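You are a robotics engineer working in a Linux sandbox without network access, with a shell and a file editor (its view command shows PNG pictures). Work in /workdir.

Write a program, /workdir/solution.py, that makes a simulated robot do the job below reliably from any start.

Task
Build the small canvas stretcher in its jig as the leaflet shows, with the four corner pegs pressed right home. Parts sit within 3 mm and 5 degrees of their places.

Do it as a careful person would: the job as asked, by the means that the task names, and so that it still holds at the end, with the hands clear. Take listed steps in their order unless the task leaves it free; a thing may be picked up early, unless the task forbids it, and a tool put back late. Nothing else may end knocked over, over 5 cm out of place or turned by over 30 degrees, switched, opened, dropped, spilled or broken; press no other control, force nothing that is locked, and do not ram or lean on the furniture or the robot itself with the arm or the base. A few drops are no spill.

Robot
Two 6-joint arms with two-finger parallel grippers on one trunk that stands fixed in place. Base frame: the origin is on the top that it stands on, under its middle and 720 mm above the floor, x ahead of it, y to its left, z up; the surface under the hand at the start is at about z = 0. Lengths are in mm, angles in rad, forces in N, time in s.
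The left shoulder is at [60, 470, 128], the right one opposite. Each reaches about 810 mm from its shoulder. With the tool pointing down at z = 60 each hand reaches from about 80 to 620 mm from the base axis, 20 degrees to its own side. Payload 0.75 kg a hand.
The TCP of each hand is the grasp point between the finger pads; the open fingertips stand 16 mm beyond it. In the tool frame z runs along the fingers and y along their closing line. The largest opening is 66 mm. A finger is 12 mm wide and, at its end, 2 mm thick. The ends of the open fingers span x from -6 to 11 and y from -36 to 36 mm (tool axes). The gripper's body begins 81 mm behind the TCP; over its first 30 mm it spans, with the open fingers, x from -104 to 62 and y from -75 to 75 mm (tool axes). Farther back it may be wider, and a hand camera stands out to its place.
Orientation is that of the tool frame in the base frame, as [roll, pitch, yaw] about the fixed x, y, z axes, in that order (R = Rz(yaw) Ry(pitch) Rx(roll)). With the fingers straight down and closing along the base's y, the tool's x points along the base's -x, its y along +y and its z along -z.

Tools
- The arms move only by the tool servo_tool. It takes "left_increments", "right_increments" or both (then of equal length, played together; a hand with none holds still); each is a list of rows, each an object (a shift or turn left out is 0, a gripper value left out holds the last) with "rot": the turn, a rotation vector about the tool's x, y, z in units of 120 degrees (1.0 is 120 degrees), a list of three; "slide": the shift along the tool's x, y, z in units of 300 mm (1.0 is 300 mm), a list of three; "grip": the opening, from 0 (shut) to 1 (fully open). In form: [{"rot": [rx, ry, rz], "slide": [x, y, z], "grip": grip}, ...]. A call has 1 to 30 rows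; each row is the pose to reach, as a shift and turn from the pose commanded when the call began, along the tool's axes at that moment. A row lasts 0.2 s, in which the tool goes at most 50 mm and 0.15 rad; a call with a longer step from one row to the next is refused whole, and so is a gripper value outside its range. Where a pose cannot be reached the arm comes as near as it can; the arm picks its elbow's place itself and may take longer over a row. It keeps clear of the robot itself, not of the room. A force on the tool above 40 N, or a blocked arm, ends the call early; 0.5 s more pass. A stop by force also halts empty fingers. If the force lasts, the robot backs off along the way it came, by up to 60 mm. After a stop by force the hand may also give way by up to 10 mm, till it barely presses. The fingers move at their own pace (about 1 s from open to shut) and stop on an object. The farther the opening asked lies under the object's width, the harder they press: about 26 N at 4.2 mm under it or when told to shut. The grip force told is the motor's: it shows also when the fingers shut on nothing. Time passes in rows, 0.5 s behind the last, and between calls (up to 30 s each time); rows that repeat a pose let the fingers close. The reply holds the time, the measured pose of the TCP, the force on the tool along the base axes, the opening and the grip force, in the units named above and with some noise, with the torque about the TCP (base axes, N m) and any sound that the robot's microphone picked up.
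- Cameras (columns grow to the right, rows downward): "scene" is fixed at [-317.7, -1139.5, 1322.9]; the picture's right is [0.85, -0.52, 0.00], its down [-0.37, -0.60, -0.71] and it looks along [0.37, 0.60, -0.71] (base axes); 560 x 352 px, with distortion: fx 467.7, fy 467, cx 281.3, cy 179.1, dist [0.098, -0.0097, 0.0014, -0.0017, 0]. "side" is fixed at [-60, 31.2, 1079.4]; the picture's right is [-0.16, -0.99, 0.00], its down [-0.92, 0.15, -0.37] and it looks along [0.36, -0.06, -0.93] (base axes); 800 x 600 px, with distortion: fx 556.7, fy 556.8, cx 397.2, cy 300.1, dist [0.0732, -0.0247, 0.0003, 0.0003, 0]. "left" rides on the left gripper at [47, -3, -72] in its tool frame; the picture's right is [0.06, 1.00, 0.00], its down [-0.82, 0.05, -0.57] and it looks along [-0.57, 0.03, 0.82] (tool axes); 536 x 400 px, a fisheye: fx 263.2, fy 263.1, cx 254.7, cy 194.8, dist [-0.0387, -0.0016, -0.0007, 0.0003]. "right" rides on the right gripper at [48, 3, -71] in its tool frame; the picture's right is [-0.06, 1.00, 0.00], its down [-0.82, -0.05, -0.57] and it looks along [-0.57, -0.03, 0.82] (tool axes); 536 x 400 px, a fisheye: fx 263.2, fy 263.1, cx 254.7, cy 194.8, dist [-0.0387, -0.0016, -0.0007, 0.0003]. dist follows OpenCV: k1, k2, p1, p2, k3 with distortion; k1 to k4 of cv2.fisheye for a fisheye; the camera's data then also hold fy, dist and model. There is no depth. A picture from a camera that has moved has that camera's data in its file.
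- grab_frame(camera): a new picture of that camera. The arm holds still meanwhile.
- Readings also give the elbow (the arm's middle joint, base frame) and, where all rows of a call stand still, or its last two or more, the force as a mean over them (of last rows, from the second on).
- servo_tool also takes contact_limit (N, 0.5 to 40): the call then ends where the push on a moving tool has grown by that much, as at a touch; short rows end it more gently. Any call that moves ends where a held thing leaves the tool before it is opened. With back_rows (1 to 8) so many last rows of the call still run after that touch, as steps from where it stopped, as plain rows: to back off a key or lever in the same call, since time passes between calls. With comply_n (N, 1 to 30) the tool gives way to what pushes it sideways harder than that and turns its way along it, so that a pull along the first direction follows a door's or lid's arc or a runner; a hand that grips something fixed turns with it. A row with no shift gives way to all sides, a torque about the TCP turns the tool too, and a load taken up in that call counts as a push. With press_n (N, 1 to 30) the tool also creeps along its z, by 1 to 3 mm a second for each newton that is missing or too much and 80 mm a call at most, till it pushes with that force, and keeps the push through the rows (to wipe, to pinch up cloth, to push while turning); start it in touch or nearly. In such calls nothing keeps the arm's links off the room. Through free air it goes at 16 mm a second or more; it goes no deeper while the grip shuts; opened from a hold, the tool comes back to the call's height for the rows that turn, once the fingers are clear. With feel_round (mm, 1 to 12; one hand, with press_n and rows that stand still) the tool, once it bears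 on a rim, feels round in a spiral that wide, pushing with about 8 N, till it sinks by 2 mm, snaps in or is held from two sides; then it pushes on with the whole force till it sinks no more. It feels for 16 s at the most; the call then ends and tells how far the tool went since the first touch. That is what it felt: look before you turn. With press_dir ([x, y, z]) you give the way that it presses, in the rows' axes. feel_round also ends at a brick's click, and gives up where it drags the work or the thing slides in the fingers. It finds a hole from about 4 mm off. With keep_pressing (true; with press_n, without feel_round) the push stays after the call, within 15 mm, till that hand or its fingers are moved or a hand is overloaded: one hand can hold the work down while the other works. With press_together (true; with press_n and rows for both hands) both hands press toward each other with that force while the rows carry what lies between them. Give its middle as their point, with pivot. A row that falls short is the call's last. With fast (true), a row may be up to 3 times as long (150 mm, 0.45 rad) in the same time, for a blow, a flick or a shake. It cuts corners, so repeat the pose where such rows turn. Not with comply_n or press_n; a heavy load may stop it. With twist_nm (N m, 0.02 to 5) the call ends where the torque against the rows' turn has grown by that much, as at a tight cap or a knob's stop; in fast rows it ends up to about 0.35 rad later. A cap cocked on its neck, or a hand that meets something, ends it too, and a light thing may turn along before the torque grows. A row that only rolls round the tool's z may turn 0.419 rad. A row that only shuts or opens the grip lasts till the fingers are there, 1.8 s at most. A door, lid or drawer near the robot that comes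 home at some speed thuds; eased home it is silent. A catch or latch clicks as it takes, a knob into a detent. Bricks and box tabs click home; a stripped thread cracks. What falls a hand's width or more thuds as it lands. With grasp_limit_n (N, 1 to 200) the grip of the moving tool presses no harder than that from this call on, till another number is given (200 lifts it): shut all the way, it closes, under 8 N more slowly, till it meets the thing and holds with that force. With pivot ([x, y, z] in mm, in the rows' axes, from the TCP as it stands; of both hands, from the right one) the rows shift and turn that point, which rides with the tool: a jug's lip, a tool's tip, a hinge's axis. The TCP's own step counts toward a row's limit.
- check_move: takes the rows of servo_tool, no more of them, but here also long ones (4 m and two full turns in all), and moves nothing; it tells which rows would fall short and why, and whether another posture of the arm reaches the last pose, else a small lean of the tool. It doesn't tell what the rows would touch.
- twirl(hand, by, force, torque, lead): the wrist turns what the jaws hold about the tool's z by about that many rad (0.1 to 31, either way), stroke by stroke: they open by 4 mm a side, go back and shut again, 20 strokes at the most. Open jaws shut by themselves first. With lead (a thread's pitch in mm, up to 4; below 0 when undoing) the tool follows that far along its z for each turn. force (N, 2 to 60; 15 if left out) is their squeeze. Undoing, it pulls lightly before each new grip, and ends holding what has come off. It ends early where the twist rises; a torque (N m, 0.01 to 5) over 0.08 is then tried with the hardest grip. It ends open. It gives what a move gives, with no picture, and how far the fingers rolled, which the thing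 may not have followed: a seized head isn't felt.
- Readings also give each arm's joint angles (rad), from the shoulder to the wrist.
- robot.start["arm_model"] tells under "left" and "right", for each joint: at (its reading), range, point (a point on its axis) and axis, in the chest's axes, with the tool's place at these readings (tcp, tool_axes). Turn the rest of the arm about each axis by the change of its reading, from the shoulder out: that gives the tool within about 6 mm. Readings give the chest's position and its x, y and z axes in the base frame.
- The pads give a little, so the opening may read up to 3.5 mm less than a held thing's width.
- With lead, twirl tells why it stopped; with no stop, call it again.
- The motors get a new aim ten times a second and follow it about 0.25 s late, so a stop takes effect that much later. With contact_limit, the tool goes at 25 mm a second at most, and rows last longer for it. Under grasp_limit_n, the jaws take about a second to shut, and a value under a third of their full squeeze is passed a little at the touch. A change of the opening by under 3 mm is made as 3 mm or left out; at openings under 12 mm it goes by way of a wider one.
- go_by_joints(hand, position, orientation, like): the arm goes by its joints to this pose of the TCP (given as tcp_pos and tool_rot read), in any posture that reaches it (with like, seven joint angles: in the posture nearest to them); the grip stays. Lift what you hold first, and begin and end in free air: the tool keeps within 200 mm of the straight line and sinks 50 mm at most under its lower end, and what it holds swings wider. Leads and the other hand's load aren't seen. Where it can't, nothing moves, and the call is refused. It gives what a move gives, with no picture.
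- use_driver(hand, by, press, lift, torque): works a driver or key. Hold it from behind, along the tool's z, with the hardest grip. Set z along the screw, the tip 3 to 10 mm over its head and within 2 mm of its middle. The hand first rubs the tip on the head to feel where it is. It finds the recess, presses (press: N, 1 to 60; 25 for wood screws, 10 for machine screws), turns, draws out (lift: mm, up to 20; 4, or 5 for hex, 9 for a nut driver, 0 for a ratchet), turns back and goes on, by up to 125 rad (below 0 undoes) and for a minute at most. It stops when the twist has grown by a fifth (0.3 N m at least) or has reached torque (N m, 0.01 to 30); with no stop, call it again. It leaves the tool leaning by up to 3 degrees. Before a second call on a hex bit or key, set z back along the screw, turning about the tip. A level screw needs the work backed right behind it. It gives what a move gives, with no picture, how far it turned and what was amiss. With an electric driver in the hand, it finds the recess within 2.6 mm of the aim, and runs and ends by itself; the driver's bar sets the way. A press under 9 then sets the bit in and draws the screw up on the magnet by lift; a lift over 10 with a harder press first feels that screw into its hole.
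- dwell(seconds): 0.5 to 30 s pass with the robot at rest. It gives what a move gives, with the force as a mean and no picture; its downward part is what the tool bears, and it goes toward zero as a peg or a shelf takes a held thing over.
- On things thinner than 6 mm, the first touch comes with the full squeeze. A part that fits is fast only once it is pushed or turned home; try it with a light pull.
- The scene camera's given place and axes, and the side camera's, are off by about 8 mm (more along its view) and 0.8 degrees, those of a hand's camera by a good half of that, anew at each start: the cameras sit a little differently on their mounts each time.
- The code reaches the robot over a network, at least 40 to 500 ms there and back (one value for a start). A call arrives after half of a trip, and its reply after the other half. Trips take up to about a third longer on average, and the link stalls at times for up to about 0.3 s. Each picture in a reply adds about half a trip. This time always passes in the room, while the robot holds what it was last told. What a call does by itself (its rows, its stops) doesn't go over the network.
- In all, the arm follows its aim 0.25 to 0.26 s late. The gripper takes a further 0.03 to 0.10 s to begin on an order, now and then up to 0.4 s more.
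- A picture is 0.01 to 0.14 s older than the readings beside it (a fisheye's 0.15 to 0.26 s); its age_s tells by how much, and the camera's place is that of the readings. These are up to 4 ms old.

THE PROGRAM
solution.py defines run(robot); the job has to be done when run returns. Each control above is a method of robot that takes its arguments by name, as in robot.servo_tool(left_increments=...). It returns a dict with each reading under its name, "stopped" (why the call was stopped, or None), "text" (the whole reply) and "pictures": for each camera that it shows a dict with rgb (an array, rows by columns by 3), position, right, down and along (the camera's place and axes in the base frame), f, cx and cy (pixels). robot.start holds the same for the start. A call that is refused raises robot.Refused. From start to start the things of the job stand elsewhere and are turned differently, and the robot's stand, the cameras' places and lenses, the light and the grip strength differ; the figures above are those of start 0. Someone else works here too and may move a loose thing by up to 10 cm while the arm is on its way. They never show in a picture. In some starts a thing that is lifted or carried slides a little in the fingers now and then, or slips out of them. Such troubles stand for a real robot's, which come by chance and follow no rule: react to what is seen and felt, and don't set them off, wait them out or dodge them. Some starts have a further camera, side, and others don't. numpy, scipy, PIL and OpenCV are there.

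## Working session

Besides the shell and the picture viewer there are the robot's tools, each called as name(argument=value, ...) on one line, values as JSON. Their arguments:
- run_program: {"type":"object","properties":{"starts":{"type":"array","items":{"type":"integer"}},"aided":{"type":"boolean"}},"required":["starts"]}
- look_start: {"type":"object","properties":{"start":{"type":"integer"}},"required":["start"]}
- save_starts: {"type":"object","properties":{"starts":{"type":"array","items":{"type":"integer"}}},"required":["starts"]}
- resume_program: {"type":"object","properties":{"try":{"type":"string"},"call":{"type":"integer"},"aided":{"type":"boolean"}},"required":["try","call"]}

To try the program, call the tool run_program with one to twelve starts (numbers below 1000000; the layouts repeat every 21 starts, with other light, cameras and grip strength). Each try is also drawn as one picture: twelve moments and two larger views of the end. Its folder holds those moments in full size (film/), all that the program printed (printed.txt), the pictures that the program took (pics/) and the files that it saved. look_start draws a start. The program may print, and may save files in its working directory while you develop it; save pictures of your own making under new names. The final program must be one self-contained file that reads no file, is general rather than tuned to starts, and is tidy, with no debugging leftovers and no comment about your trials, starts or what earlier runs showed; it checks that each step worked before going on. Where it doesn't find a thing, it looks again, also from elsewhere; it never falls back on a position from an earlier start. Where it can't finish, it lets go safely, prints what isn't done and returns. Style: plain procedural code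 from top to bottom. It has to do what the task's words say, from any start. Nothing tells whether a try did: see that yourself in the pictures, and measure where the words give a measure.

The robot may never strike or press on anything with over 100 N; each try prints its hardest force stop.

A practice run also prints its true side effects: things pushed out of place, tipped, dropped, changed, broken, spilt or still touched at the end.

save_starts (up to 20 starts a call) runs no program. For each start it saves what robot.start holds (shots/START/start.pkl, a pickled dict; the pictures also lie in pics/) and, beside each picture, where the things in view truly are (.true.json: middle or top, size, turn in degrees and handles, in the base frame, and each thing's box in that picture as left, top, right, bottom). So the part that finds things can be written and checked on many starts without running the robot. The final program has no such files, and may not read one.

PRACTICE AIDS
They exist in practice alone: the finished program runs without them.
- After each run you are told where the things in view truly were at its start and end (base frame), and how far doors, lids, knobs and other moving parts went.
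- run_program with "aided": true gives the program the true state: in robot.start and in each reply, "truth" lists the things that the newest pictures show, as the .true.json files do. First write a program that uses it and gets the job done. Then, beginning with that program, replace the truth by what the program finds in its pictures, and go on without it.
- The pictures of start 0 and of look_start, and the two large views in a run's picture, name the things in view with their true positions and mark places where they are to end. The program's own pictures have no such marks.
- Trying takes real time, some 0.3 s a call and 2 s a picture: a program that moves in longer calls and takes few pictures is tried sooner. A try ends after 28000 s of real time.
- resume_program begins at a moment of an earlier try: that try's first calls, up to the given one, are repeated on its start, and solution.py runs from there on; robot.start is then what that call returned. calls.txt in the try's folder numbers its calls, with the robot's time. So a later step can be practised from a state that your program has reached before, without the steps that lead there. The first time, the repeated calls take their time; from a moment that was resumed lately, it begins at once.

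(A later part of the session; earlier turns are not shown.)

View /workdir/w/m0.png

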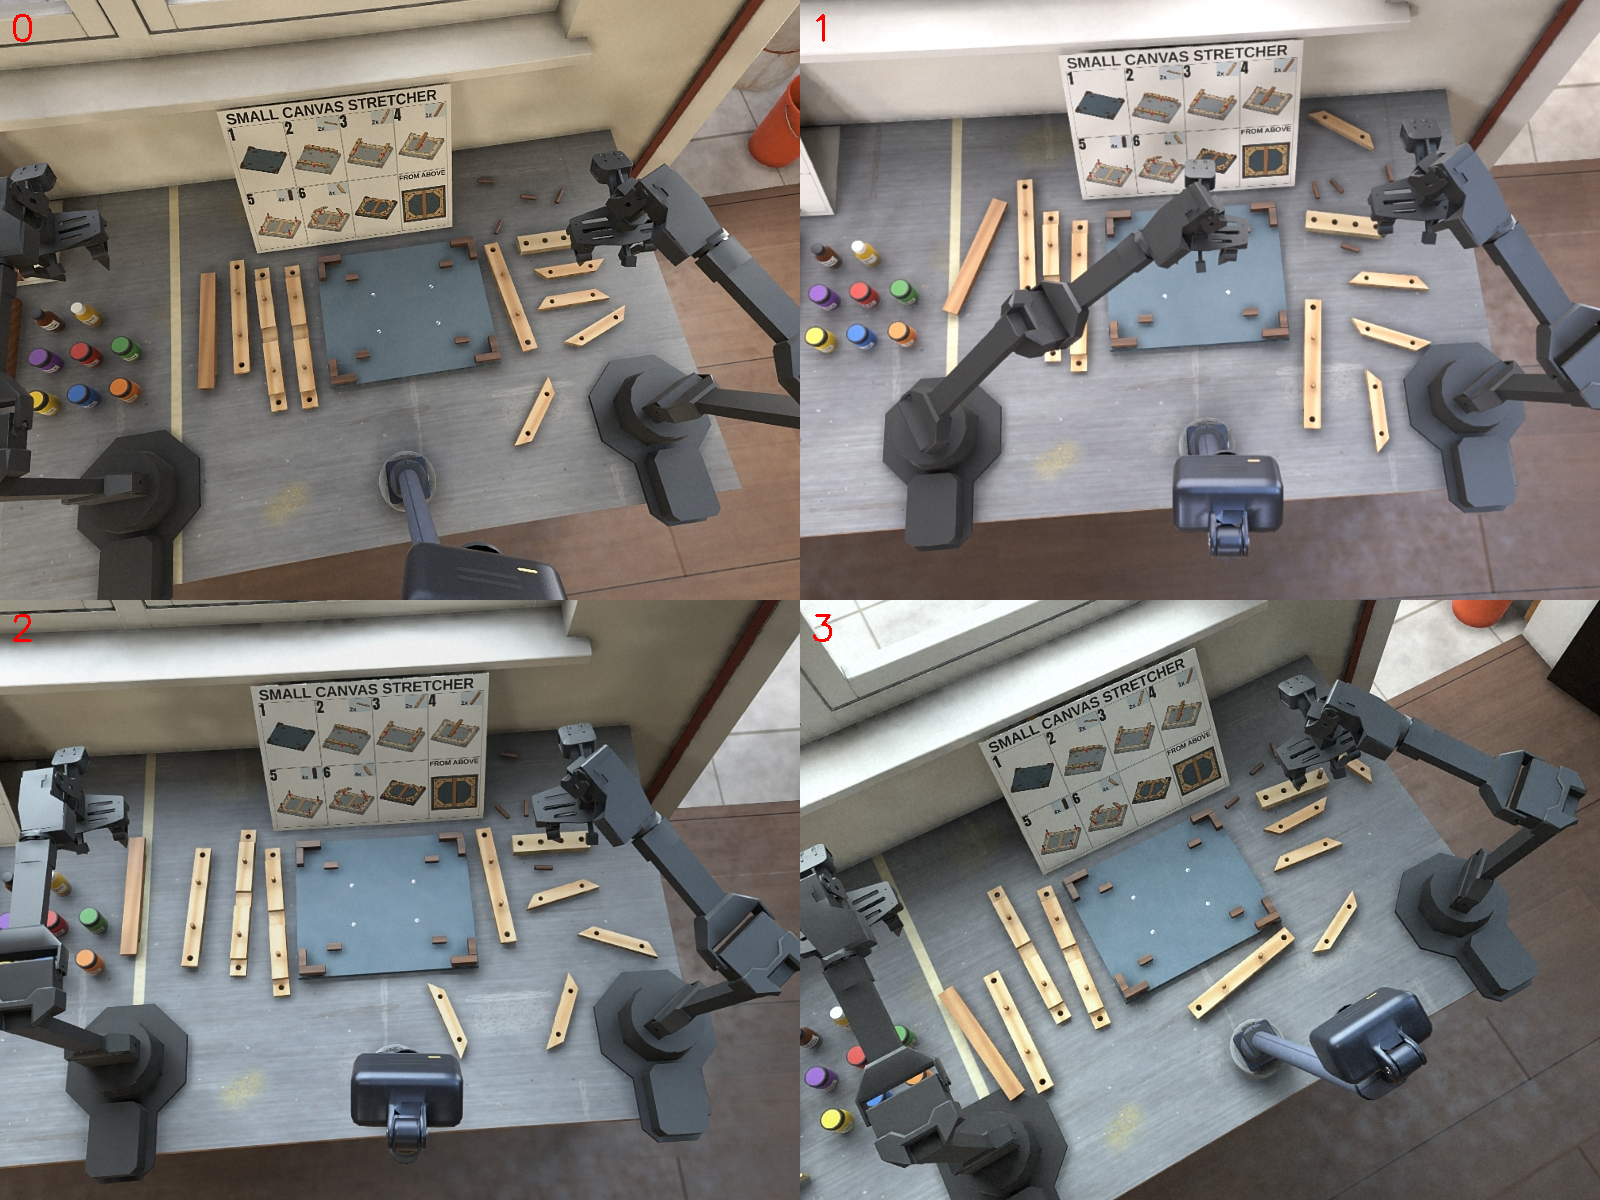

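View /workdir/w/m4.png

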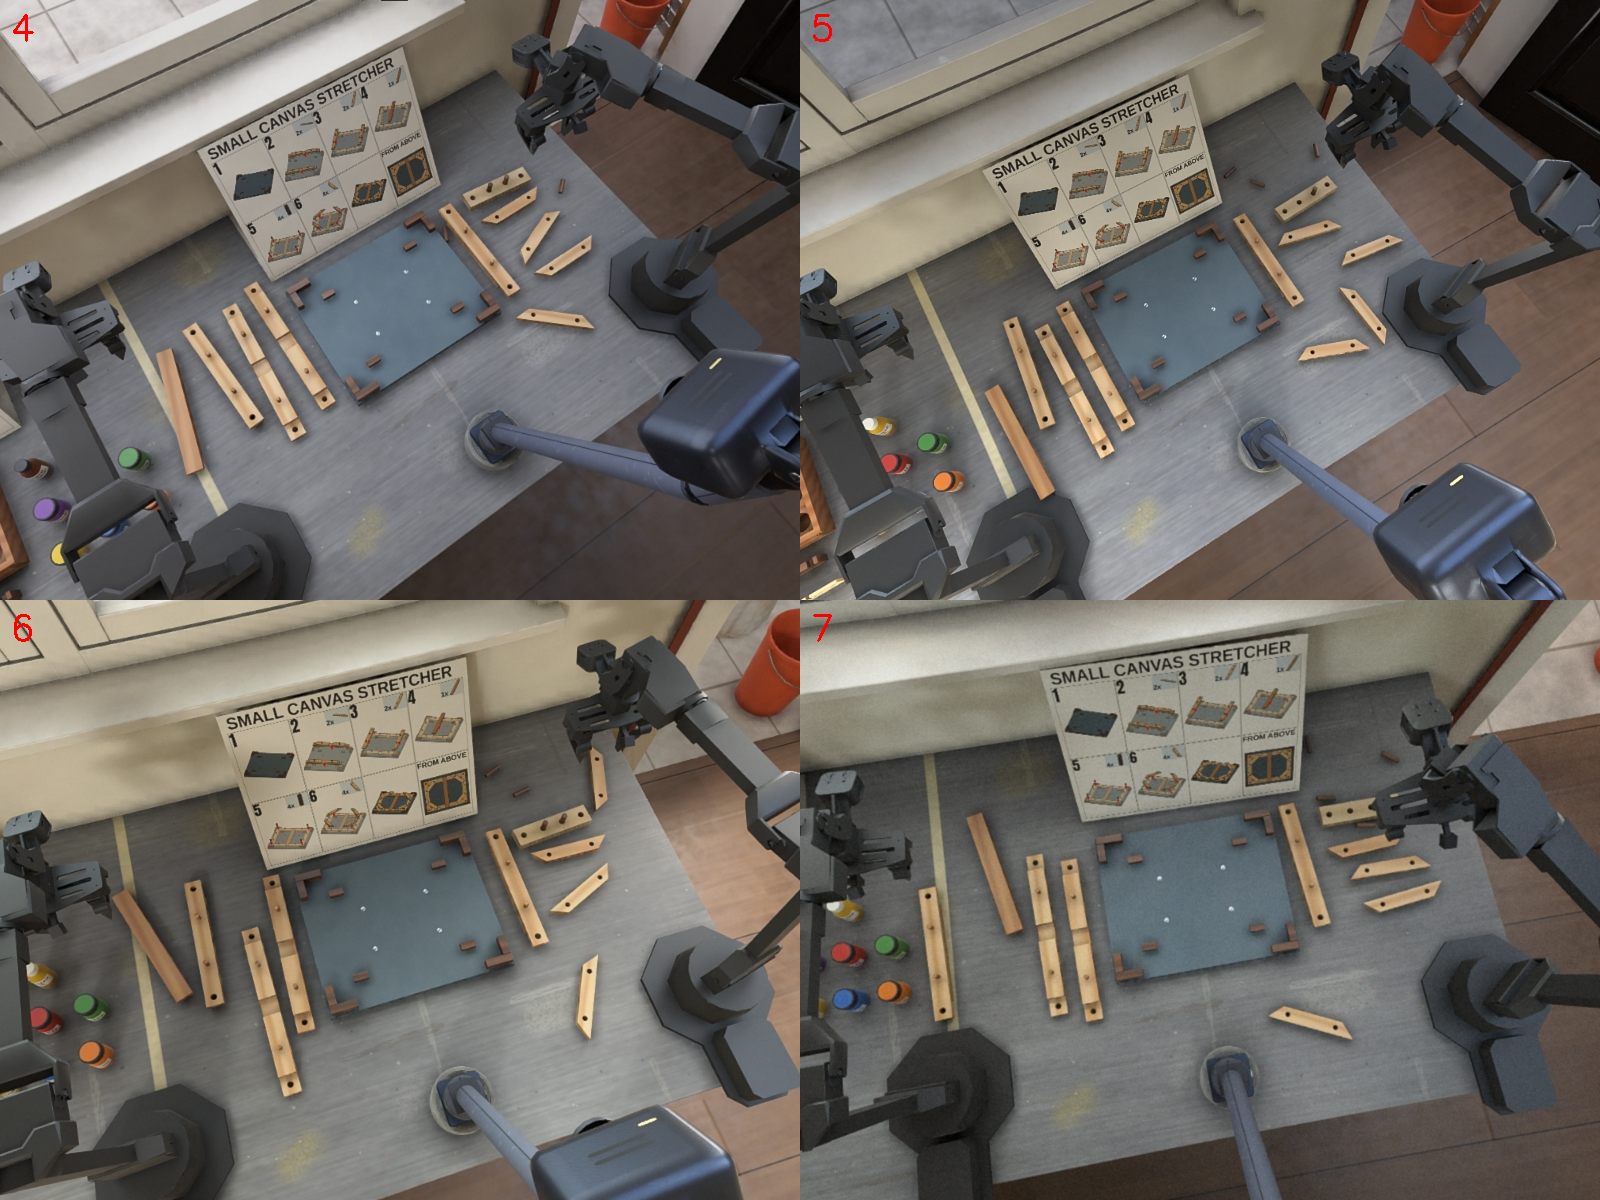

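View /workdir/w/m8.png

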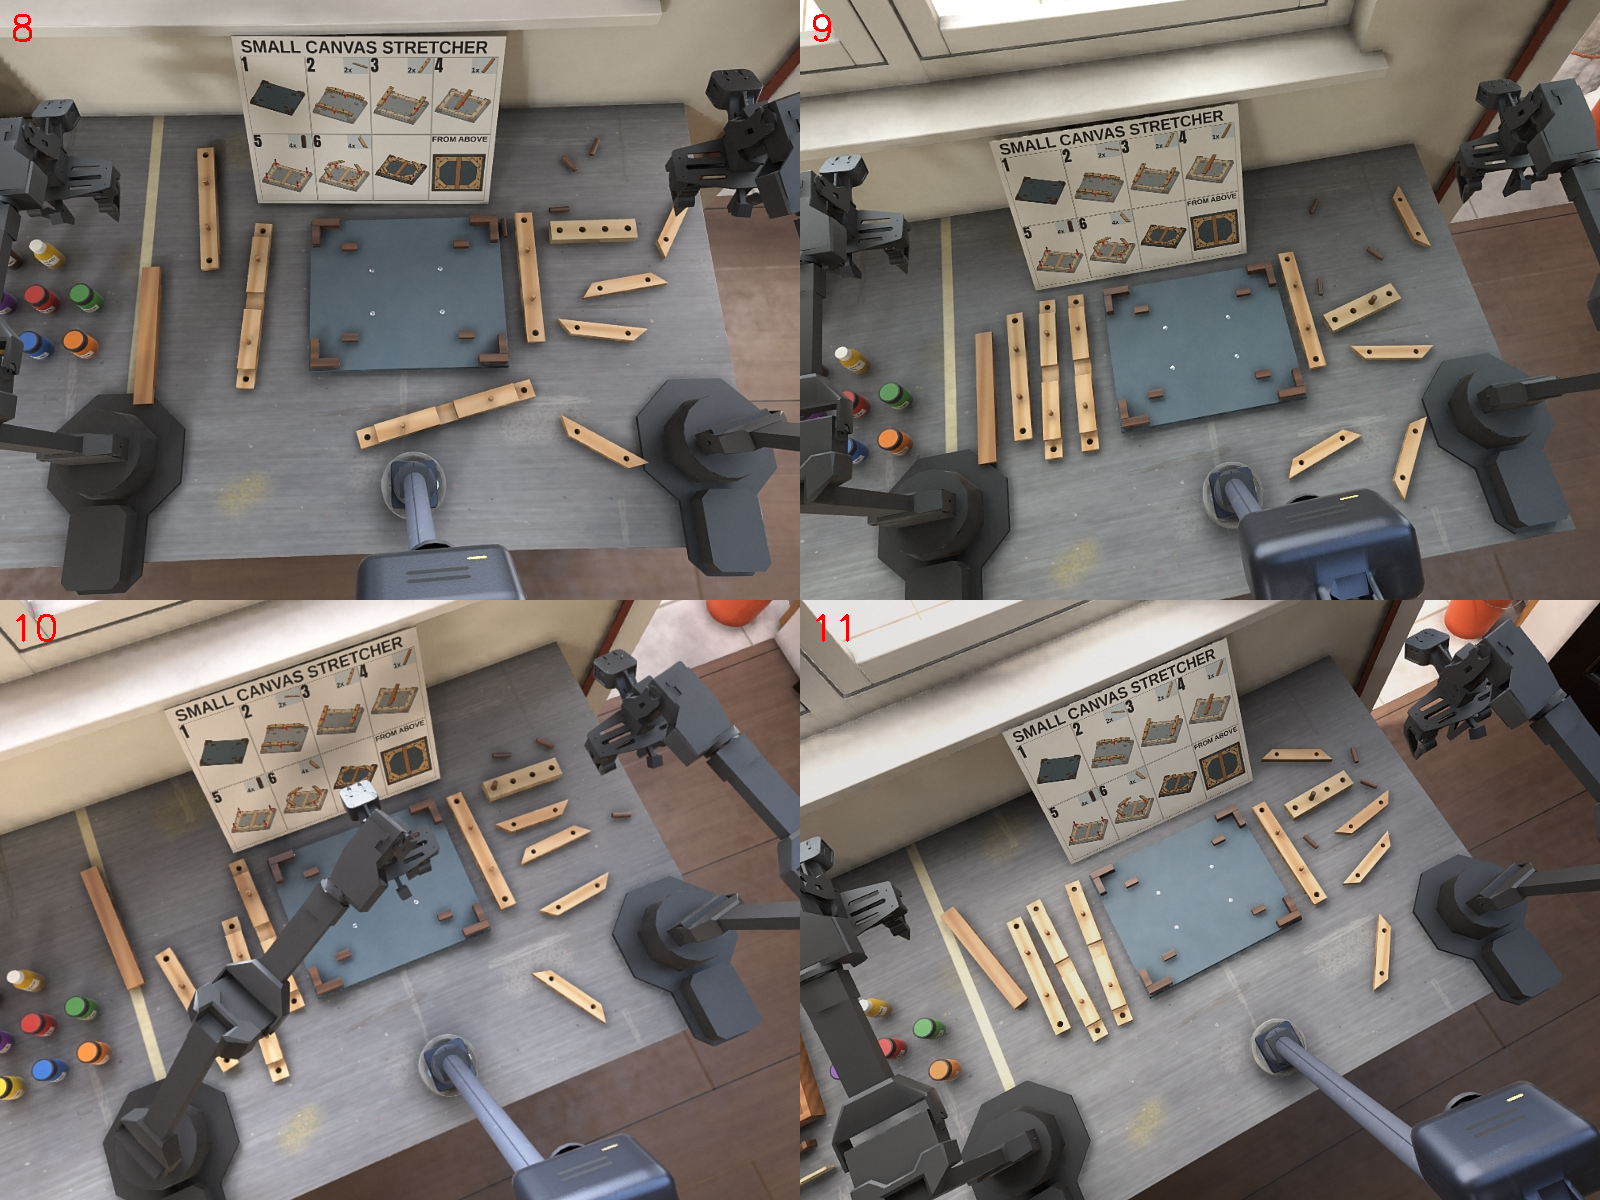

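View /workdir/w/m12.png

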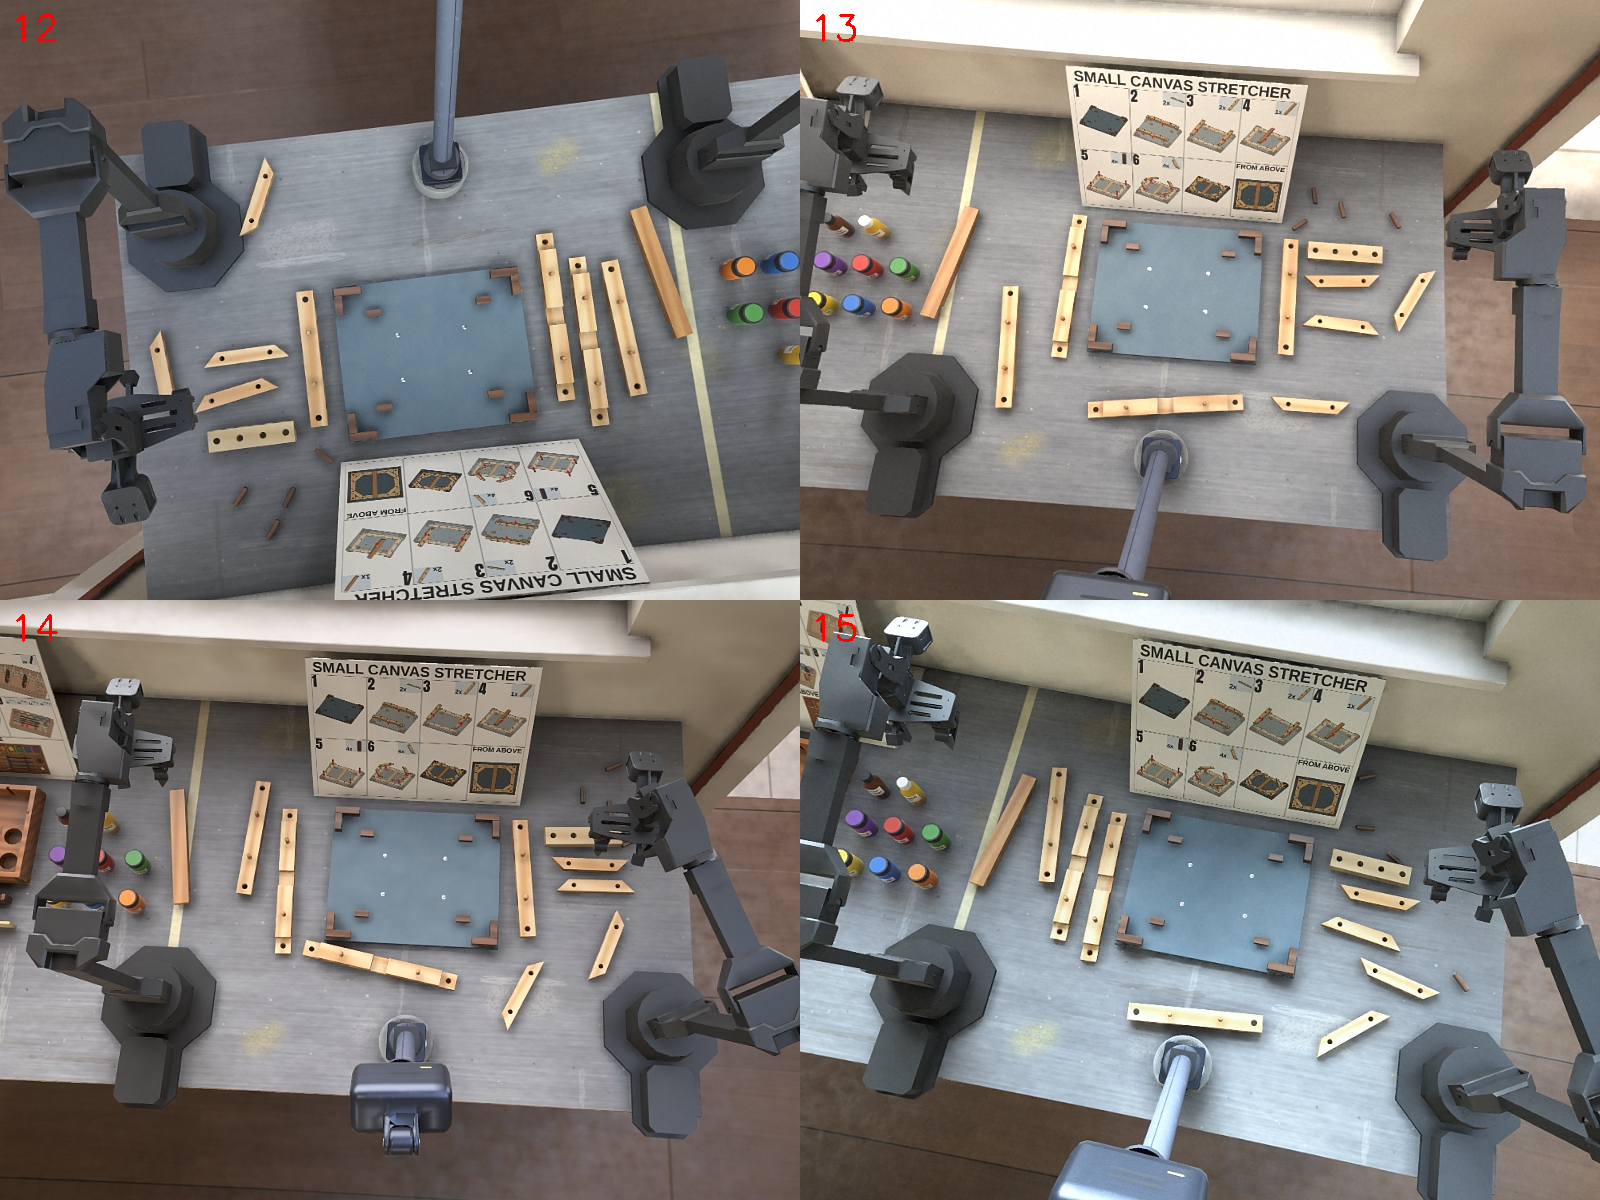

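View /workdir/w/m16.png

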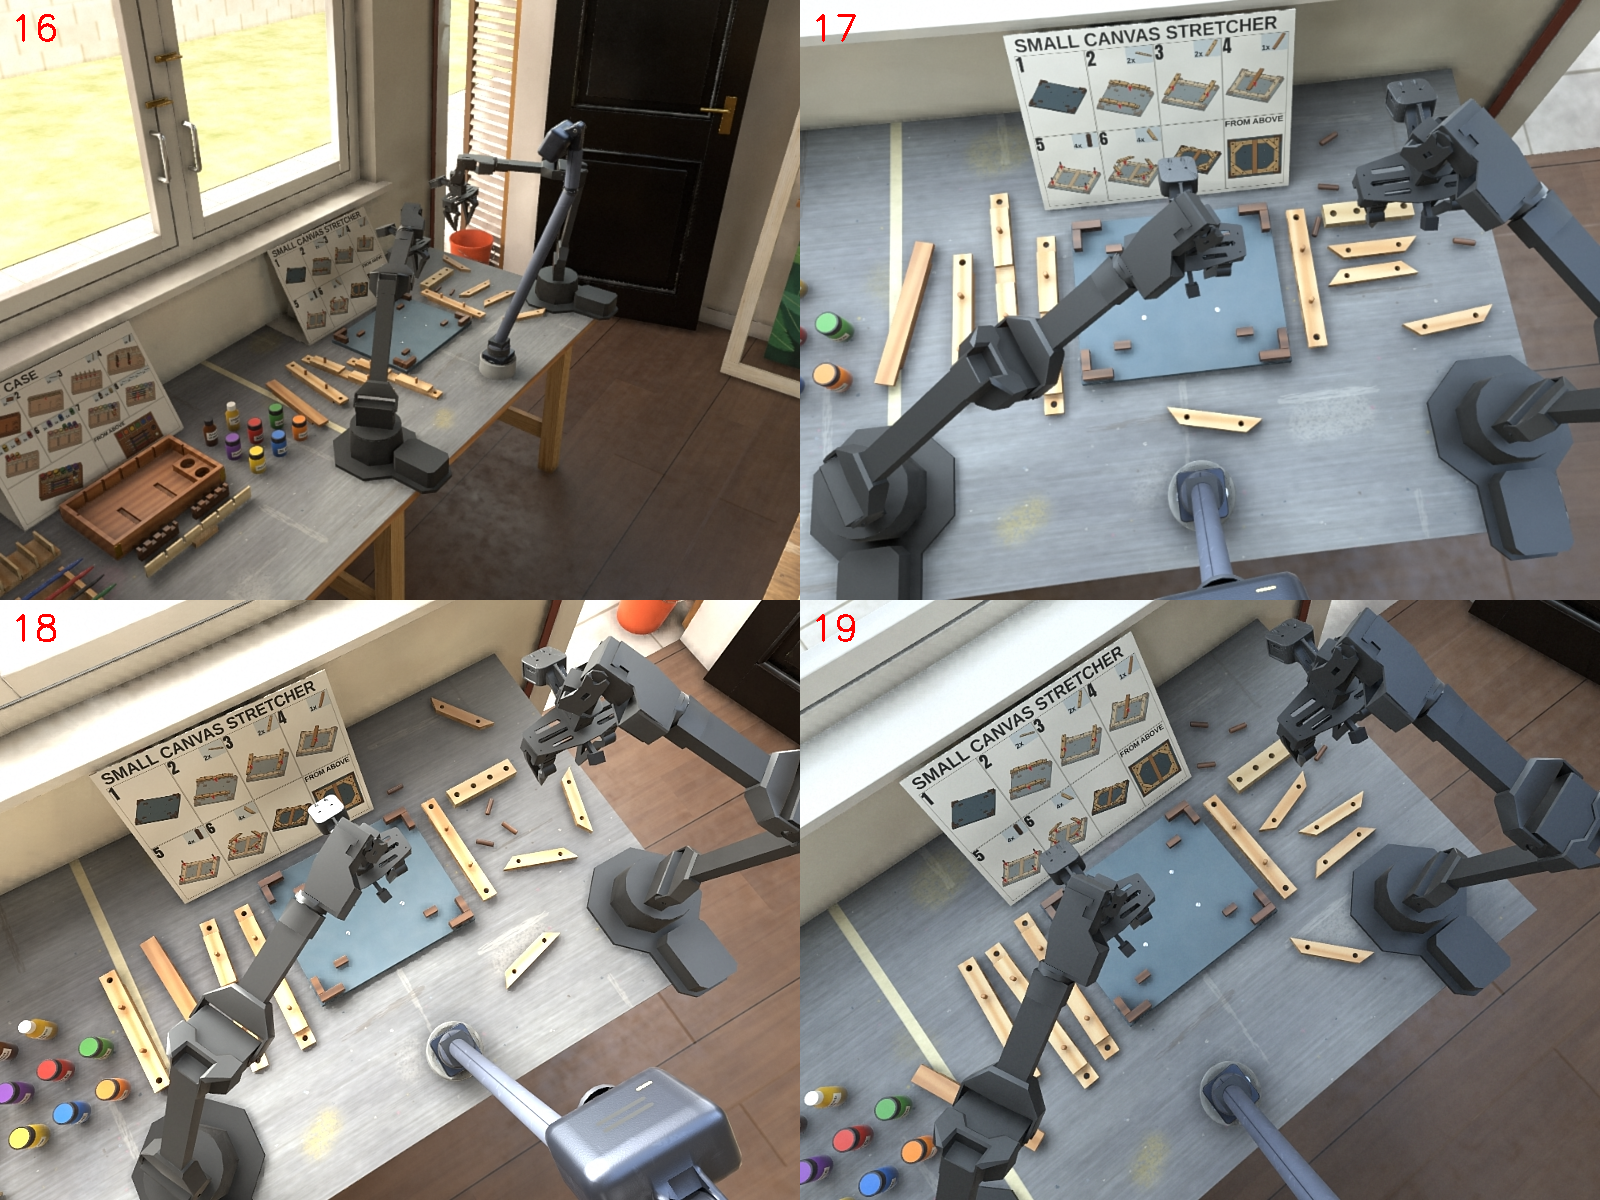

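```bash
cd /workdir; python3 -c "
import json,glob,pickle
for i in range(20):
    T={}
    for f in glob.glob(f'shots/{i}/pics/*.true.json'):
        for t in json.load(open(f))['things']:
            T[(t['name'],tuple(t['centre']))]=t
    s=pickle.load(open(f'shots/{i}/start.pkl','rb'))
    print(i, 'L',s['left_tcp_pos'],'R',s['right_tcp_pos'], 'side',s['pictures']['side']['position'],'scene',s['pictures']['scene']['position'], s['arm_model']['left']['point'][0], s['arm_model']['right']['point'][0])
    for n in ['long','short','cross','small','corner']:
        print('   ',n,[(int(t['centre'][0]),int(t['centre'][1]),int(t['centre'][2]),int(t['yaw']))+((t['tilt'],) if t['tilt'] else ()) for k,t in sorted(T.items()) if k[0].startswith(n)])
    o=[k for k in T if k[0].split()[0] not in ['long','short','cross','small','corner','red','oil']]
    print('   ',o)
"
```

```text
0 L [395.0, 469.5, 240.9] R [285.6, -362.2, 248.7] side [ -60.    31.2 1079.4] scene [ -317.7 -1139.5  1322.9] [60.0, 470.0, -48.0] [60.0, -470.0, -48.0]
    long [(310, 165, 17, 2), (314, 225, 17, 3)]
    short [(324, -264, 17, 7), (366, 280, 17, -1)]
    cross [(346, 344, 9, 177)]
    small [(83, -262, 6, 141), (230, -424, 6, 112), (299, -389, 6, -89), (363, -403, 6, 91)]
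    corner [(487, -279, 5, -119, 90), (540, -427, 5, 55, 90), (549, -361, 5, 164, 90), (604, -276, 5, 166, 90)]
    [('green paint pot', (323.0, 491.0, 28.0))]
1 L [287.7, -7.2, 215.1] R [271.8, -319.3, 340.4] side [-159.9   24.7 1436.6] scene [ -463.3 -1072.1  1300.3] [60.0, 470.0, -48.0] [60.0, -470.0, -48.0]
    long [(306, 221, 17, -2), (328, 273, 17, 0)]
    short [(142, -204, 17, 173), (425, 319, 17, 1)]
    cross [(393, 415, 9, 157)]
    small [(48, -313, 6, 180), (184, -353, 6, 68), (293, -367, 6, -99), (621, -319, 6, -125)]
    corner [(364, -303, 5, -22, 90), (490, -250, 5, 98, 90), (496, -292, 5, 124, 90), (516, -398, 5, 98, 90)]
    [('leaflet', (597.0, 1.0, 133.0)), ('peg block', (411.0, -296.0, 9.0))]
2 L [394.6, 471.9, 202.3] R [291.6, -300.4, 335.6] side [-221.2   11.  1424.3] scene [-358.8  641.4 1159.2] [60.0, 470.0, -48.0] [60.0, -470.0, -48.0]
    long [(311, 205, 17, 3), (354, 269, 17, -4)]
    short [(346, 356, 17, -5), (351, -217, 17, 6)]
    cross [(377, 476, 9, -1)]
    small [(93, -312, 6, 156), (97, -104, 6, -161), (224, -434, 6, -111), (327, -341, 6, -76)]
    corner [(383, -316, 5, 175, 90), (511, -250, 5, 127, 90), (515, -299, 5, 85, 90), (641, -279, 5, 167, 90)]
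    [('green paint pot', (323.0, 541.0, 28.0))]
3 L [396.3, 470.5, 279.5] R [314.0, -277.2, 286.3] side [-180.3  224.6 1428.6] scene [-164.6 -506.3  942.1] [60.0, 470.0, -48.0] [60.0, -470.0, -48.0]
    long [(323, 213, 17, -4), (367, 284, 17, 1)]
    short [(137, -48, 17, -79), (240, 360, 17, 0)]
    cross [(252, 426, 9, 9)]
    small [(132, -257, 6, 117), (290, -283, 6, -96), (362, -311, 6, 91), (432, -467, 6, -159)]
    corner [(418, -393, 24, -6), (459, -213, 5, -165, 90), (502, -296, 5, 16, 90), (524, -351, 5, 76, 90)]
    [('green paint pot', (323.0, 541.0, 28.0))]
4 L [395.9, 469.2, 265.9] R [340.1, -333.5, 272.2] side [ -71.3  242.6 1106.2] scene [-528.6 1157.1 1255.5] [60.0, 470.0, -48.0] [60.0, -470.0, -48.0]
    long [(352, 281, 17, -2), (371, 215, 17, 1)]
    short [(328, -212, 17, 0), (383, 348, 17, 5)]
    cross [(367, 443, 9, 169)]
    small [(123, -247, 6, -132), (211, -351, 6, 91), (287, -337, 6, -68), (368, -334, 6, 90)]
    corner [(354, -456, 5, -139, 90), (397, -180, 5, -116, 90), (423, -354, 24, -6), (427, -314, 24, -6)]
    [('green paint pot', (323.0, 541.0, 28.0)), ('peg block', (425.0, -334.0, 9.0))]
5 L [396.5, 469.5, 280.6] R [339.1, -374.4, 287.5] side [   2.7  144.5 1110.5] scene [-486.4 1119.5 1238.9] [60.0, 470.0, -48.0] [60.0, -470.0, -48.0]
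    long [(288, 271, 17, 1), (312, 212, 17, 0)]
    short [(327, -222, 17, 0), (363, 333, 17, -6)]
    cross [(248, 404, 9, -177)]
    small [(90, -230, 6, -110), (120, -336, 6, -177), (236, -431, 6, -97), (339, -337, 6, -102)]
    corner [(410, -397, 24, 4), (502, -307, 5, 127, 90), (506, -473, 5, 66, 90), (559, -267, 5, -164, 90)]
    [('green paint pot', (323.0, 541.0, 28.0)), ('peg block', (409.0, -377.0, 9.0))]
6 L [394.9, 471.4, 210.1] R [446.5, -375.7, 217.4] side [ -71.5  131.7 1104.6] scene [-286.2 1184.7 1328.6] [60.0, 470.0, -48.0] [60.0, -470.0, -48.0]
    long [(242, 261, 17, 2), (334, 209, 17, -1)]
    short [(330, -223, 17, 0), (390, 347, 17, -1)]
    cross [(412, 434, 9, -161)]
    small [(103, -266, 6, -29), (284, -339, 6, 113), (371, -349, 6, 88), (503, -465, 6, 162)]
    corner [(425, -314, 24, 5), (429, -354, 24, 5), (520, -309, 5, -167, 90), (583, -271, 5, -157, 90)]
    [('green paint pot', (323.0, 541.0, 28.0)), ('peg block', (427.0, -334.0, 9.0))]
7 L [394.3, 469.3, 201.7] R [292.5, -299.2, 330.0] side [  54.4   51.1 1124.7] scene [-370.2  740.8 1066.1] [60.0, 470.0, -48.0] [60.0, -470.0, -48.0]
    long [(285, 218, 17, 1), (305, 278, 17, 2)]
    short [(303, 473, 17, 3), (348, -208, 17, 4)]
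    cross [(432, 357, 9, -168)]
    small [(66, -160, 6, -115), (253, -376, 6, 97), (315, -363, 6, -90), (364, -334, 6, 94)]
    corner [(404, -342, 5, 170, 90), (471, -280, 5, -11, 90), (531, -420, 5, 141, 90), (587, -271, 5, 86, 90)]
    [('green paint pot', (323.0, 541.0, 28.0))]
8 L [394.8, 471.9, 202.0] R [323.4, -380.8, 331.2] side [ -73.8   29.3 1144.9] scene [ -80.6 -765.3  801.9] [60.0, 470.0, -48.0] [60.0, -470.0, -48.0]
    long [(114, -59, 17, 105), (315, 264, 17, -4)]
    short [(350, -215, 17, 0), (497, 353, 17, -175)]
    cross [(262, 440, 9, 2)]
    small [(57, -304, 6, 59), (248, -330, 6, 82), (331, -377, 6, -81), (449, -482, 6, -30)]
    corner [(446, -179, 5, -90, 90), (480, -282, 5, 3, 90), (573, -309, 5, -54, 90), (606, -360, 5, -115, 90)]
    [('green paint pot', (323.0, 541.0, 28.0))]
9 L [395.7, 469.3, 259.7] R [351.7, -471.2, 266.2] side [-127.1   85.8 1105.8] scene [-197.7  758.1 1200.9] [60.0, 470.0, -48.0] [60.0, -470.0, -48.0]
    long [(268, 280, 17, -3), (270, 222, 17, -1)]
    short [(278, 334, 17, 0), (310, -200, 17, -180)]
    cross [(250, 394, 9, 179)]
    small [(13, -312, 6, -34), (45, -168, 6, -71), (195, -343, 6, 80), (467, -466, 6, 7)]
    corner [(296, -333, 24, 16), (351, -251, 5, -100, 90), (401, -377, 5, -51, 90), (531, -287, 5, -126, 90)]
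    [('green paint pot', (273.0, 541.0, 28.0))]
10 L [287.6, -4.1, 215.1] R [328.5, -412.7, 241.7] side [-5.0000e-01  1.0020e+02  1.1986e+03] scene [-369.1  625.5 1266.8] [60.0, 470.0, -48.0] [60.0, -470.0, -48.0]
    long [(236, 269, 17, -1), (337, 214, 17, 3)]
    short [(253, 367, 17, 12), (337, -210, 17, 2)]
    cross [(448, 462, 9, -175)]
    small [(33, -252, 6, -147), (188, -340, 6, 97), (301, -344, 6, -86), (359, -332, 6, 88)]
    corner [(304, -489, 5, -20, 90), (441, -283, 24, -2), (496, -419, 5, 131, 90), (504, -330, 5, -20, 90)]
    [('peg block', (440.0, -343.0, 9.0)), ('leaflet', (600.0, 10.0, 133.0))]
11 L [396.8, 469.7, 294.4] R [300.7, -413.5, 301.4] side [  19.6  160.7 1129.7] scene [-537.6  853.3  829.5] [60.0, 470.0, -48.0] [60.0, -470.0, -48.0]
    long [(316, 284, 17, 2), (320, 216, 17, -5)]
    short [(323, -213, 17, 2), (328, 334, 17, 0)]
    cross [(408, 412, 9, -166)]
    small [(62, -270, 6, 144), (231, -350, 6, 111), (321, -397, 6, 102), (510, -342, 6, -118)]
    corner [(324, -268, 5, -73, 90), (381, -443, 5, -52, 90), (403, -314, 24, 4), (453, -453, 5, 73, 90)]
    [('green paint pot', (323.0, 541.0, 28.0))]
12 L [396.0, 468.2, 262.5] R [362.8, -445.1, 269.7] side [ 320.2 -114.6 1160.9] scene [ -3.6 536.8 927.2] [60.0, 470.0, -48.0] [60.0, -470.0, -48.0]
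    long [(288, 173, 17, 0), (338, 226, 17, 0)]
    short [(310, -266, 17, 0), (322, 288, 17, 4)]
    cross [(232, 366, 9, 11)]
    small [(12, -331, 6, -23), (291, -382, 6, 91), (305, -530, 6, -174), (356, -408, 6, 100)]
    corner [(483, -266, 5, 138, 90), (534, -416, 5, 49, 90), (546, -333, 5, -123, 90), (596, -366, 5, -127, 90)]
    [('green paint pot', (323.0, 491.0, 28.0))]
13 L [396.1, 468.4, 280.1] R [351.7, -480.8, 286.5] side [  18.7  -64.3 1201.1] scene [-160.7  591.5  942.6] [60.0, 470.0, -48.0] [60.0, -470.0, -48.0]
    long [(96, 2, 17, -83), (325, 218, 17, -1)]
    short [(189, 322, 17, 5), (333, -224, 17, 0)]
    cross [(352, 462, 9, 168)]
    small [(119, -276, 6, 91), (284, -332, 6, -93), (349, -471, 6, -29), (373, -332, 6, 95)]
    corner [(490, -243, 5, -141, 90), (514, -439, 5, 119, 90), (530, -329, 5, 103, 90), (558, -271, 5, -81, 90)]
    [('green paint pot', (323.0, 541.0, 28.0))]
14 L [395.7, 469.4, 269.7] R [310.0, -337.6, 276.6] side [-146.1    6.9 1494.1] scene [-103.6  563.8  975.9] [60.0, 470.0, -48.0] [60.0, -470.0, -48.0]
    long [(148, 58, 17, 80), (310, 252, 17, 2)]
    short [(336, -215, 17, 4), (393, 324, 17, -4)]
    cross [(366, 470, 9, -171)]
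    small [(109, -212, 6, -27), (207, -379, 6, 158), (328, -356, 6, -89), (371, -346, 6, 90)]
    corner [(424, -426, 5, -153, 90), (493, -388, 5, -87, 90), (521, -334, 5, 97, 90), (587, -397, 5, 27, 90)]
    [('green paint pot', (323.0, 541.0, 28.0))]
15 L [396.4, 468.9, 290.1] R [288.1, -345.6, 298.1] side [ -35.   -30.7 1145.3] scene [ 26.1 771.2 776.5] [60.0, 470.0, -48.0] [60.0, -470.0, -48.0]
    long [(299, 213, 17, 2), (328, 273, 17, 0)]
    short [(86, -5, 17, -84), (399, 337, 17, 8)]
    cross [(370, 428, 9, 171)]
    small [(117, -278, 6, -51), (222, -350, 6, 76), (300, -278, 6, -99), (370, -302, 6, 88)]
    corner [(243, -464, 5, 132, 90), (457, -325, 5, -34, 90), (511, -260, 5, 5, 90), (621, -250, 5, -156, 90)]
    [('green paint pot', (323.0, 541.0, 28.0))]
16 L [286.9, 21.7, 215.2] R [338.7, -322.4, 245.5] side [-879.1 1621.7 1258. ] scene [403.  837.8 710.5] [60.0, 470.0, -48.0] [60.0, -470.0, -48.0]
    long [(207, 208, 17, 3), (319, 274, 17, 3)]
    short [(294, -218, 17, -5), (354, 360, 17, -10)]
    cross [(337, 457, 9, 169)]
    small [(75, -300, 6, 58), (201, -345, 6, -103), (287, -355, 6, 81), (449, -466, 6, -18)]
    corner [(343, -292, 5, -165, 90), (393, -281, 5, -175, 90), (459, -200, 5, -147, 90), (531, -242, 5, -104, 90)]
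    [('peg block', (433.0, -335.0, 9.0)), ('leaflet', (592.0, 8.0, 133.0))]
17 L [287.1, -6.9, 215.5] R [304.0, -287.8, 303.4] side [ -52.9   25.6 1156.9] scene [-167.3  706.   780.3] [60.0, 470.0, -48.0] [60.0, -470.0, -48.0]
    long [(300, 212, 17, 0), (387, 281, 17, 2)]
    short [(310, 350, 17, -2), (328, -212, 17, 0)]
    cross [(342, 439, 9, -15)]
    small [(111, -32, 6, 77), (227, -431, 6, 96), (324, -322, 6, -88), (367, -333, 6, 90)]
    corner [(362, -486, 5, 164, 90), (417, -246, 5, -113, 90), (488, -278, 5, 168, 90), (581, -294, 5, -151, 90)]
    [('leaflet', (596.0, 0.0, 133.0)), ('peg block', (433.0, -335.0, 9.0))]
18 L [287.5, 15.2, 215.0] R [271.8, -319.2, 330.4] side [  -9.2  110.7 1111. ] scene [ -94.4  913.5 1066.9] [60.0, 470.0, -48.0] [60.0, -470.0, -48.0]
    long [(290, 219, 17, -1), (298, 299, 17, -6)]
    short [(324, 477, 17, -177), (332, -215, 17, 0)]
    cross [(346, 382, 9, 6)]
    small [(77, -216, 6, -75), (233, -345, 6, -110), (302, -479, 6, -17), (597, -384, 6, 34)]
    corner [(317, -271, 5, 137, 90), (319, -332, 5, 111, 90), (380, -322, 5, -137, 90), (514, -174, 5, 171, 90)]
    [('leaflet', (595.0, 95.0, 133.0)), ('peg block', (433.0, -335.0, 9.0))]
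19 L [287.5, -1.3, 214.4] R [305.5, -383.1, 329.5] side [  63.2   18.4 1106.5] scene [-200.4  616.3 1172.5] [60.0, 470.0, -48.0] [60.0, -470.0, -48.0]
    long [(305, 176, 17, -179), (321, 113, 17, -2)]
    short [(318, -305, 17, 0), (340, 236, 17, -5)]
    cross [(242, 340, 9, 24)]
    small [(74, -294, 6, 42), (208, -439, 6, -89), (265, -472, 6, 85), (341, -416, 6, 106)]
    corner [(383, -539, 5, -163, 90), (501, -348, 5, -31, 90), (526, -447, 5, -14, 90), (578, -391, 5, 138, 90)]
    [('leaflet', (596.0, -100.0, 133.0)), ('peg block', (433.0, -435.0, 9.0))]
```

```bash
cd /workdir; cat > solution.py <<'EOF'
import numpy as np, time, pickle
from scipy.spatial.transform import Rotation as Rot
def pose(r,h):
    return np.array(r[h+'_tcp_pos']), Rot.from_euler('xyz',r[h+'_tool_rot']).as_matrix()
def down(yaw,tilt=0):
    return Rot.from_euler('z',yaw,degrees=True).as_matrix()@Rot.from_euler('y',-tilt,degrees=True).as_matrix()@np.diag([-1.,1,-1])
S={}
LOG=[]
def step(robot,h,dp,dR,grip=None,n=None,**kw):
    p,R=pose(S['r'],h)
    s=R.T@dp; w=R.T@dR
    n=n or int(max(1,np.ceil(np.linalg.norm(s)/40),np.ceil(np.linalg.norm(w)/0.12)))
    rows=[{'slide':list(s*k/n/300),'rot':list(w*k/n/np.radians(120))} for k in range(1,n+1)]
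    if grip is not None:
        for r in rows: r['grip']=grip
    t=time.time()
    S['r']=robot.servo_tool(**{h+'_increments':rows},**kw)
    q,Q=pose(S['r'],h)
    print('step',h,np.round(dp,1),np.round(np.degrees(dR),2),'got',np.round(q-p,1),np.round(np.degrees(Rot.from_matrix(Q@R.T).as_rotvec()),2),'F',S['r'][h+'_ft_force'],S['r']['stopped'],'t',S['r']['time_s'],'real %.2f'%(time.time()-t), list(S['r']['pictures']))
def go(robot,h,P,Rr,it=2):
    for i in range(it):
        p,R=pose(S['r'],h)
        step(robot,h,np.array(P)-p,Rot.from_matrix(Rr@R.T).as_rotvec())
def snap(robot,c):
    t=time.time()
    r=robot.grab_frame(camera=c)
    print('snap',c,'%.2f'%(time.time()-t),r['time_s'])
    LOG.append({k:v for k,v in r.items()})
    return r
def run(robot):
    S['r']=robot.start
    print([m for m in dir(robot) if not m.startswith('_')])
    go(robot,'right',[300,-60,200],down(0),3)
    print(S['r']['text'])
    r=snap(robot,'right'); print(r['text']); print(r.keys())
    go(robot,'right',[300,-60,100],down(0),3); snap(robot,'right')
    go(robot,'right',[400,-160,60],down(0),3); snap(robot,'right')
    for ax in range(3):
        for sg in (1,-1):
            for k in range(6):
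                d=np.zeros(3); d[ax]=sg*1.0
                step(robot,'right',d,np.zeros(3))
    for ax in range(3):
        for sg in (1,-1):
            for k in range(4):
                d=np.zeros(3); d[ax]=sg*0.01
                step(robot,'right',np.zeros(3),d)
    snap(robot,'right')
    go(robot,'right',[380,-400,70],down(0),3); snap(robot,'right')
    go(robot,'right',[380,-400,150],down(0),1)
    go(robot,'right',[380,-100,200],down(10,40),2); snap(robot,'right')
    go(robot,'left',[320,200,200],down(0),3); snap(robot,'left')
    go(robot,'left',[320,200,70],down(0),3); snap(robot,'left')
    go(robot,'left',[420,200,70],down(0),3); snap(robot,'left')
    go(robot,'left',[350,300,100],down(-80,20),3); snap(robot,'left')
    pickle.dump(LOG,open('log.pkl','wb'))
EOF
```

```text
(no output)
```

run_program(starts=[0], aided=true)

```text
start 0: the program crashed; ended at 4 s after 4 calls; force stops 0; side effects: none; picture: runs/002_start0/film.png
truly, at the start (base frame, mm): long stretcher bar middle [310.0, 165.0, 17.0], turned 2.0 degrees; short stretcher bar middle [366.0, 280.0, 17.0], turned -1.0 degrees; long stretcher bar middle [314.0, 225.0, 17.0], turned 3.0 degrees; short stretcher bar middle [324.0, -264.0, 17.0], turned 7.0 degrees; cross bar middle [346.0, 344.0, 9.0], turned 177.0 degrees; small mitred brace middle [83.0, -262.0, 6.0], turned 141.0 degrees; small mitred brace middle [230.0, -424.0, 6.0], turned 112.0 degrees; small mitred brace middle [299.0, -389.0, 6.0], turned -89.0 degrees; small mitred brace middle [363.0, -403.0, 6.0], turned 91.0 degrees; corner peg middle [487.0, -279.0, 5.0], turned -119.0 degrees; corner peg middle [604.0, -276.0, 5.0], turned 166.0 degrees; corner peg middle [549.0, -361.0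, 5.0], turned 164.0 degrees; corner peg middle [540.0, -427.0, 5.0], turned 55.0 degrees; green paint pot middle [323.0, 491.0, 28.0], turned -90.0 degrees; oil bottle middle [403.0, 563.0, 37.0], turned -90.0 degrees; red paint pot middle [323.0, 563.0, 28.0], turned -90.0 degrees
truly, at the end (base frame, mm): long stretcher bar middle [310.0, 165.0, 17.0], turned 2.0 degrees; short stretcher bar middle [366.0, 280.0, 17.0], turned -1.0 degrees; long stretcher bar middle [314.0, 225.0, 17.0], turned 3.0 degrees; short stretcher bar middle [324.0, -264.0, 17.0], turned 7.0 degrees; cross bar middle [346.0, 344.0, 9.0], turned 177.0 degrees; small mitred brace middle [83.0, -262.0, 6.0], turned 141.0 degrees; small mitred brace middle [230.0, -424.0, 6.0], turned 112.0 degrees; small mitred brace middle [299.0, -389.0, 6.0], turned -89.0 degrees; small mitred brace middle [363.0, -403.0, 6.0], turned 91.0 degrees; corner peg middle [487.0, -279.0, 5.0], turned -119.0 degrees; corner peg middle [604.0, -276.0, 5.0], turned 166.0 degrees; corner peg middle [549.0, -361.0, 5.0], turned 164.0 degrees; corner peg middle [540.0, -427.0, 5.0], turned 55.0 degrees; green paint pot middle [323.0, 491.0, 28.0], turned -90.0 degrees; oil bottle middle [403.0, 563.0, 37.0], turned -90.0 degrees; red paint pot middle [323.0, 563.0, 28.0], turned -90.0 degrees
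['Refused', 'start']
step right [ 14.4 302.2 -48.7] [ 0.44 -0.92 -0.09] got [ 14.4 299.7 -51.7] [-0.45 -0.69  0.41] F [-3.0, -6.5, -3.3] None t 2.2 real 0.84 []
step right [0.  2.5 3. ] [ 0.89 -0.23 -0.49] got [1.3 2.  0.2] [ 0.52 -0.46 -1.04] F [-2.2, -4.2, -1.8] None t 3.1 real 0.31 []
step right [-1.3  0.5  2.8] [0.38 0.23 0.55] got [-0.6  1.4  2.9] [0.41 0.23 0.06] F [-2.6, -5.2, -2.7] None t 4.0 real 0.32 []
time_s: 4.0
left_tcp_pos: [395.0, 469.5, 240.9]
left_tool_rot: [3.14, -0.021, 3.135]
left_ft_force: [-0.1, -0.7, 0.3]
left_wrist_torque: [0.03, 0.0, 0.0]
left_opening: 65.9
left_grip_force: 0.1
left_joint angles: [0.003, -0.066, 0.0, 1.606, -0.003, 1.623, -0.005]
left_elbow: [98.9, 470.0, 430.9]
right_tcp_pos: [300.7, -59.1, 200.1]
right_tool_rot: [3.141, 0.0, 3.133]
right_ft_force: [-2.6, -5.2, -2.7]
right_wrist_torque: [0.03, -0.07, -0.07]
right_opening: 65.9
right_grip_force: 0.0
right_joint angles: [1.04, 0.422, 0.0, 1.073, 0.002, 1.646, 1.047]
right_elbow: [150.1, -317.0, 377.1]
right joints allow a turn about the tool's z of: [1.92, -4.014]
chest position: [-0.0, 0.0, 128.0]
chest axes: [[1.0, 0.0, 0.0], [0.0, 1.0, 0.0], [0.0, 0.0, 1.0]]
Traceback (most recent call last):
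  File "solution.py", line 35, in run
    r=snap(robot,'right'); print(r['text']); print(r.keys())
  File "solution.py", line 27, in snap
    print('snap',c,'%.2f'%(time.time()-t),r['time_s'])
                                          ~^^^^^^^^^^
KeyError: 'time_s'
```

```bash
cd /workdir; python3 - <<'EOF'
s=open('solution.py').read()
s=s.replace("""print('snap',c,'%.2f'%(time.time()-t),r['time_s'])
    LOG.append({k:v for k,v in r.items()})""","""print('snap',c,'%.2f'%(time.time()-t))
    LOG.append((S['r'],r))""")
s=s.replace("    print(S['r']['text'])\n","")
s=s.replace("import numpy as np, time, pickle","import numpy as np, time, pickle\nF=open('log.txt','w')\ndef print(*a):\n    F.write(' '.join(map(str,a))+'\\n'); F.flush()")
open('solution.py','w').write(s)
EOF
```

```text
(no output)
```

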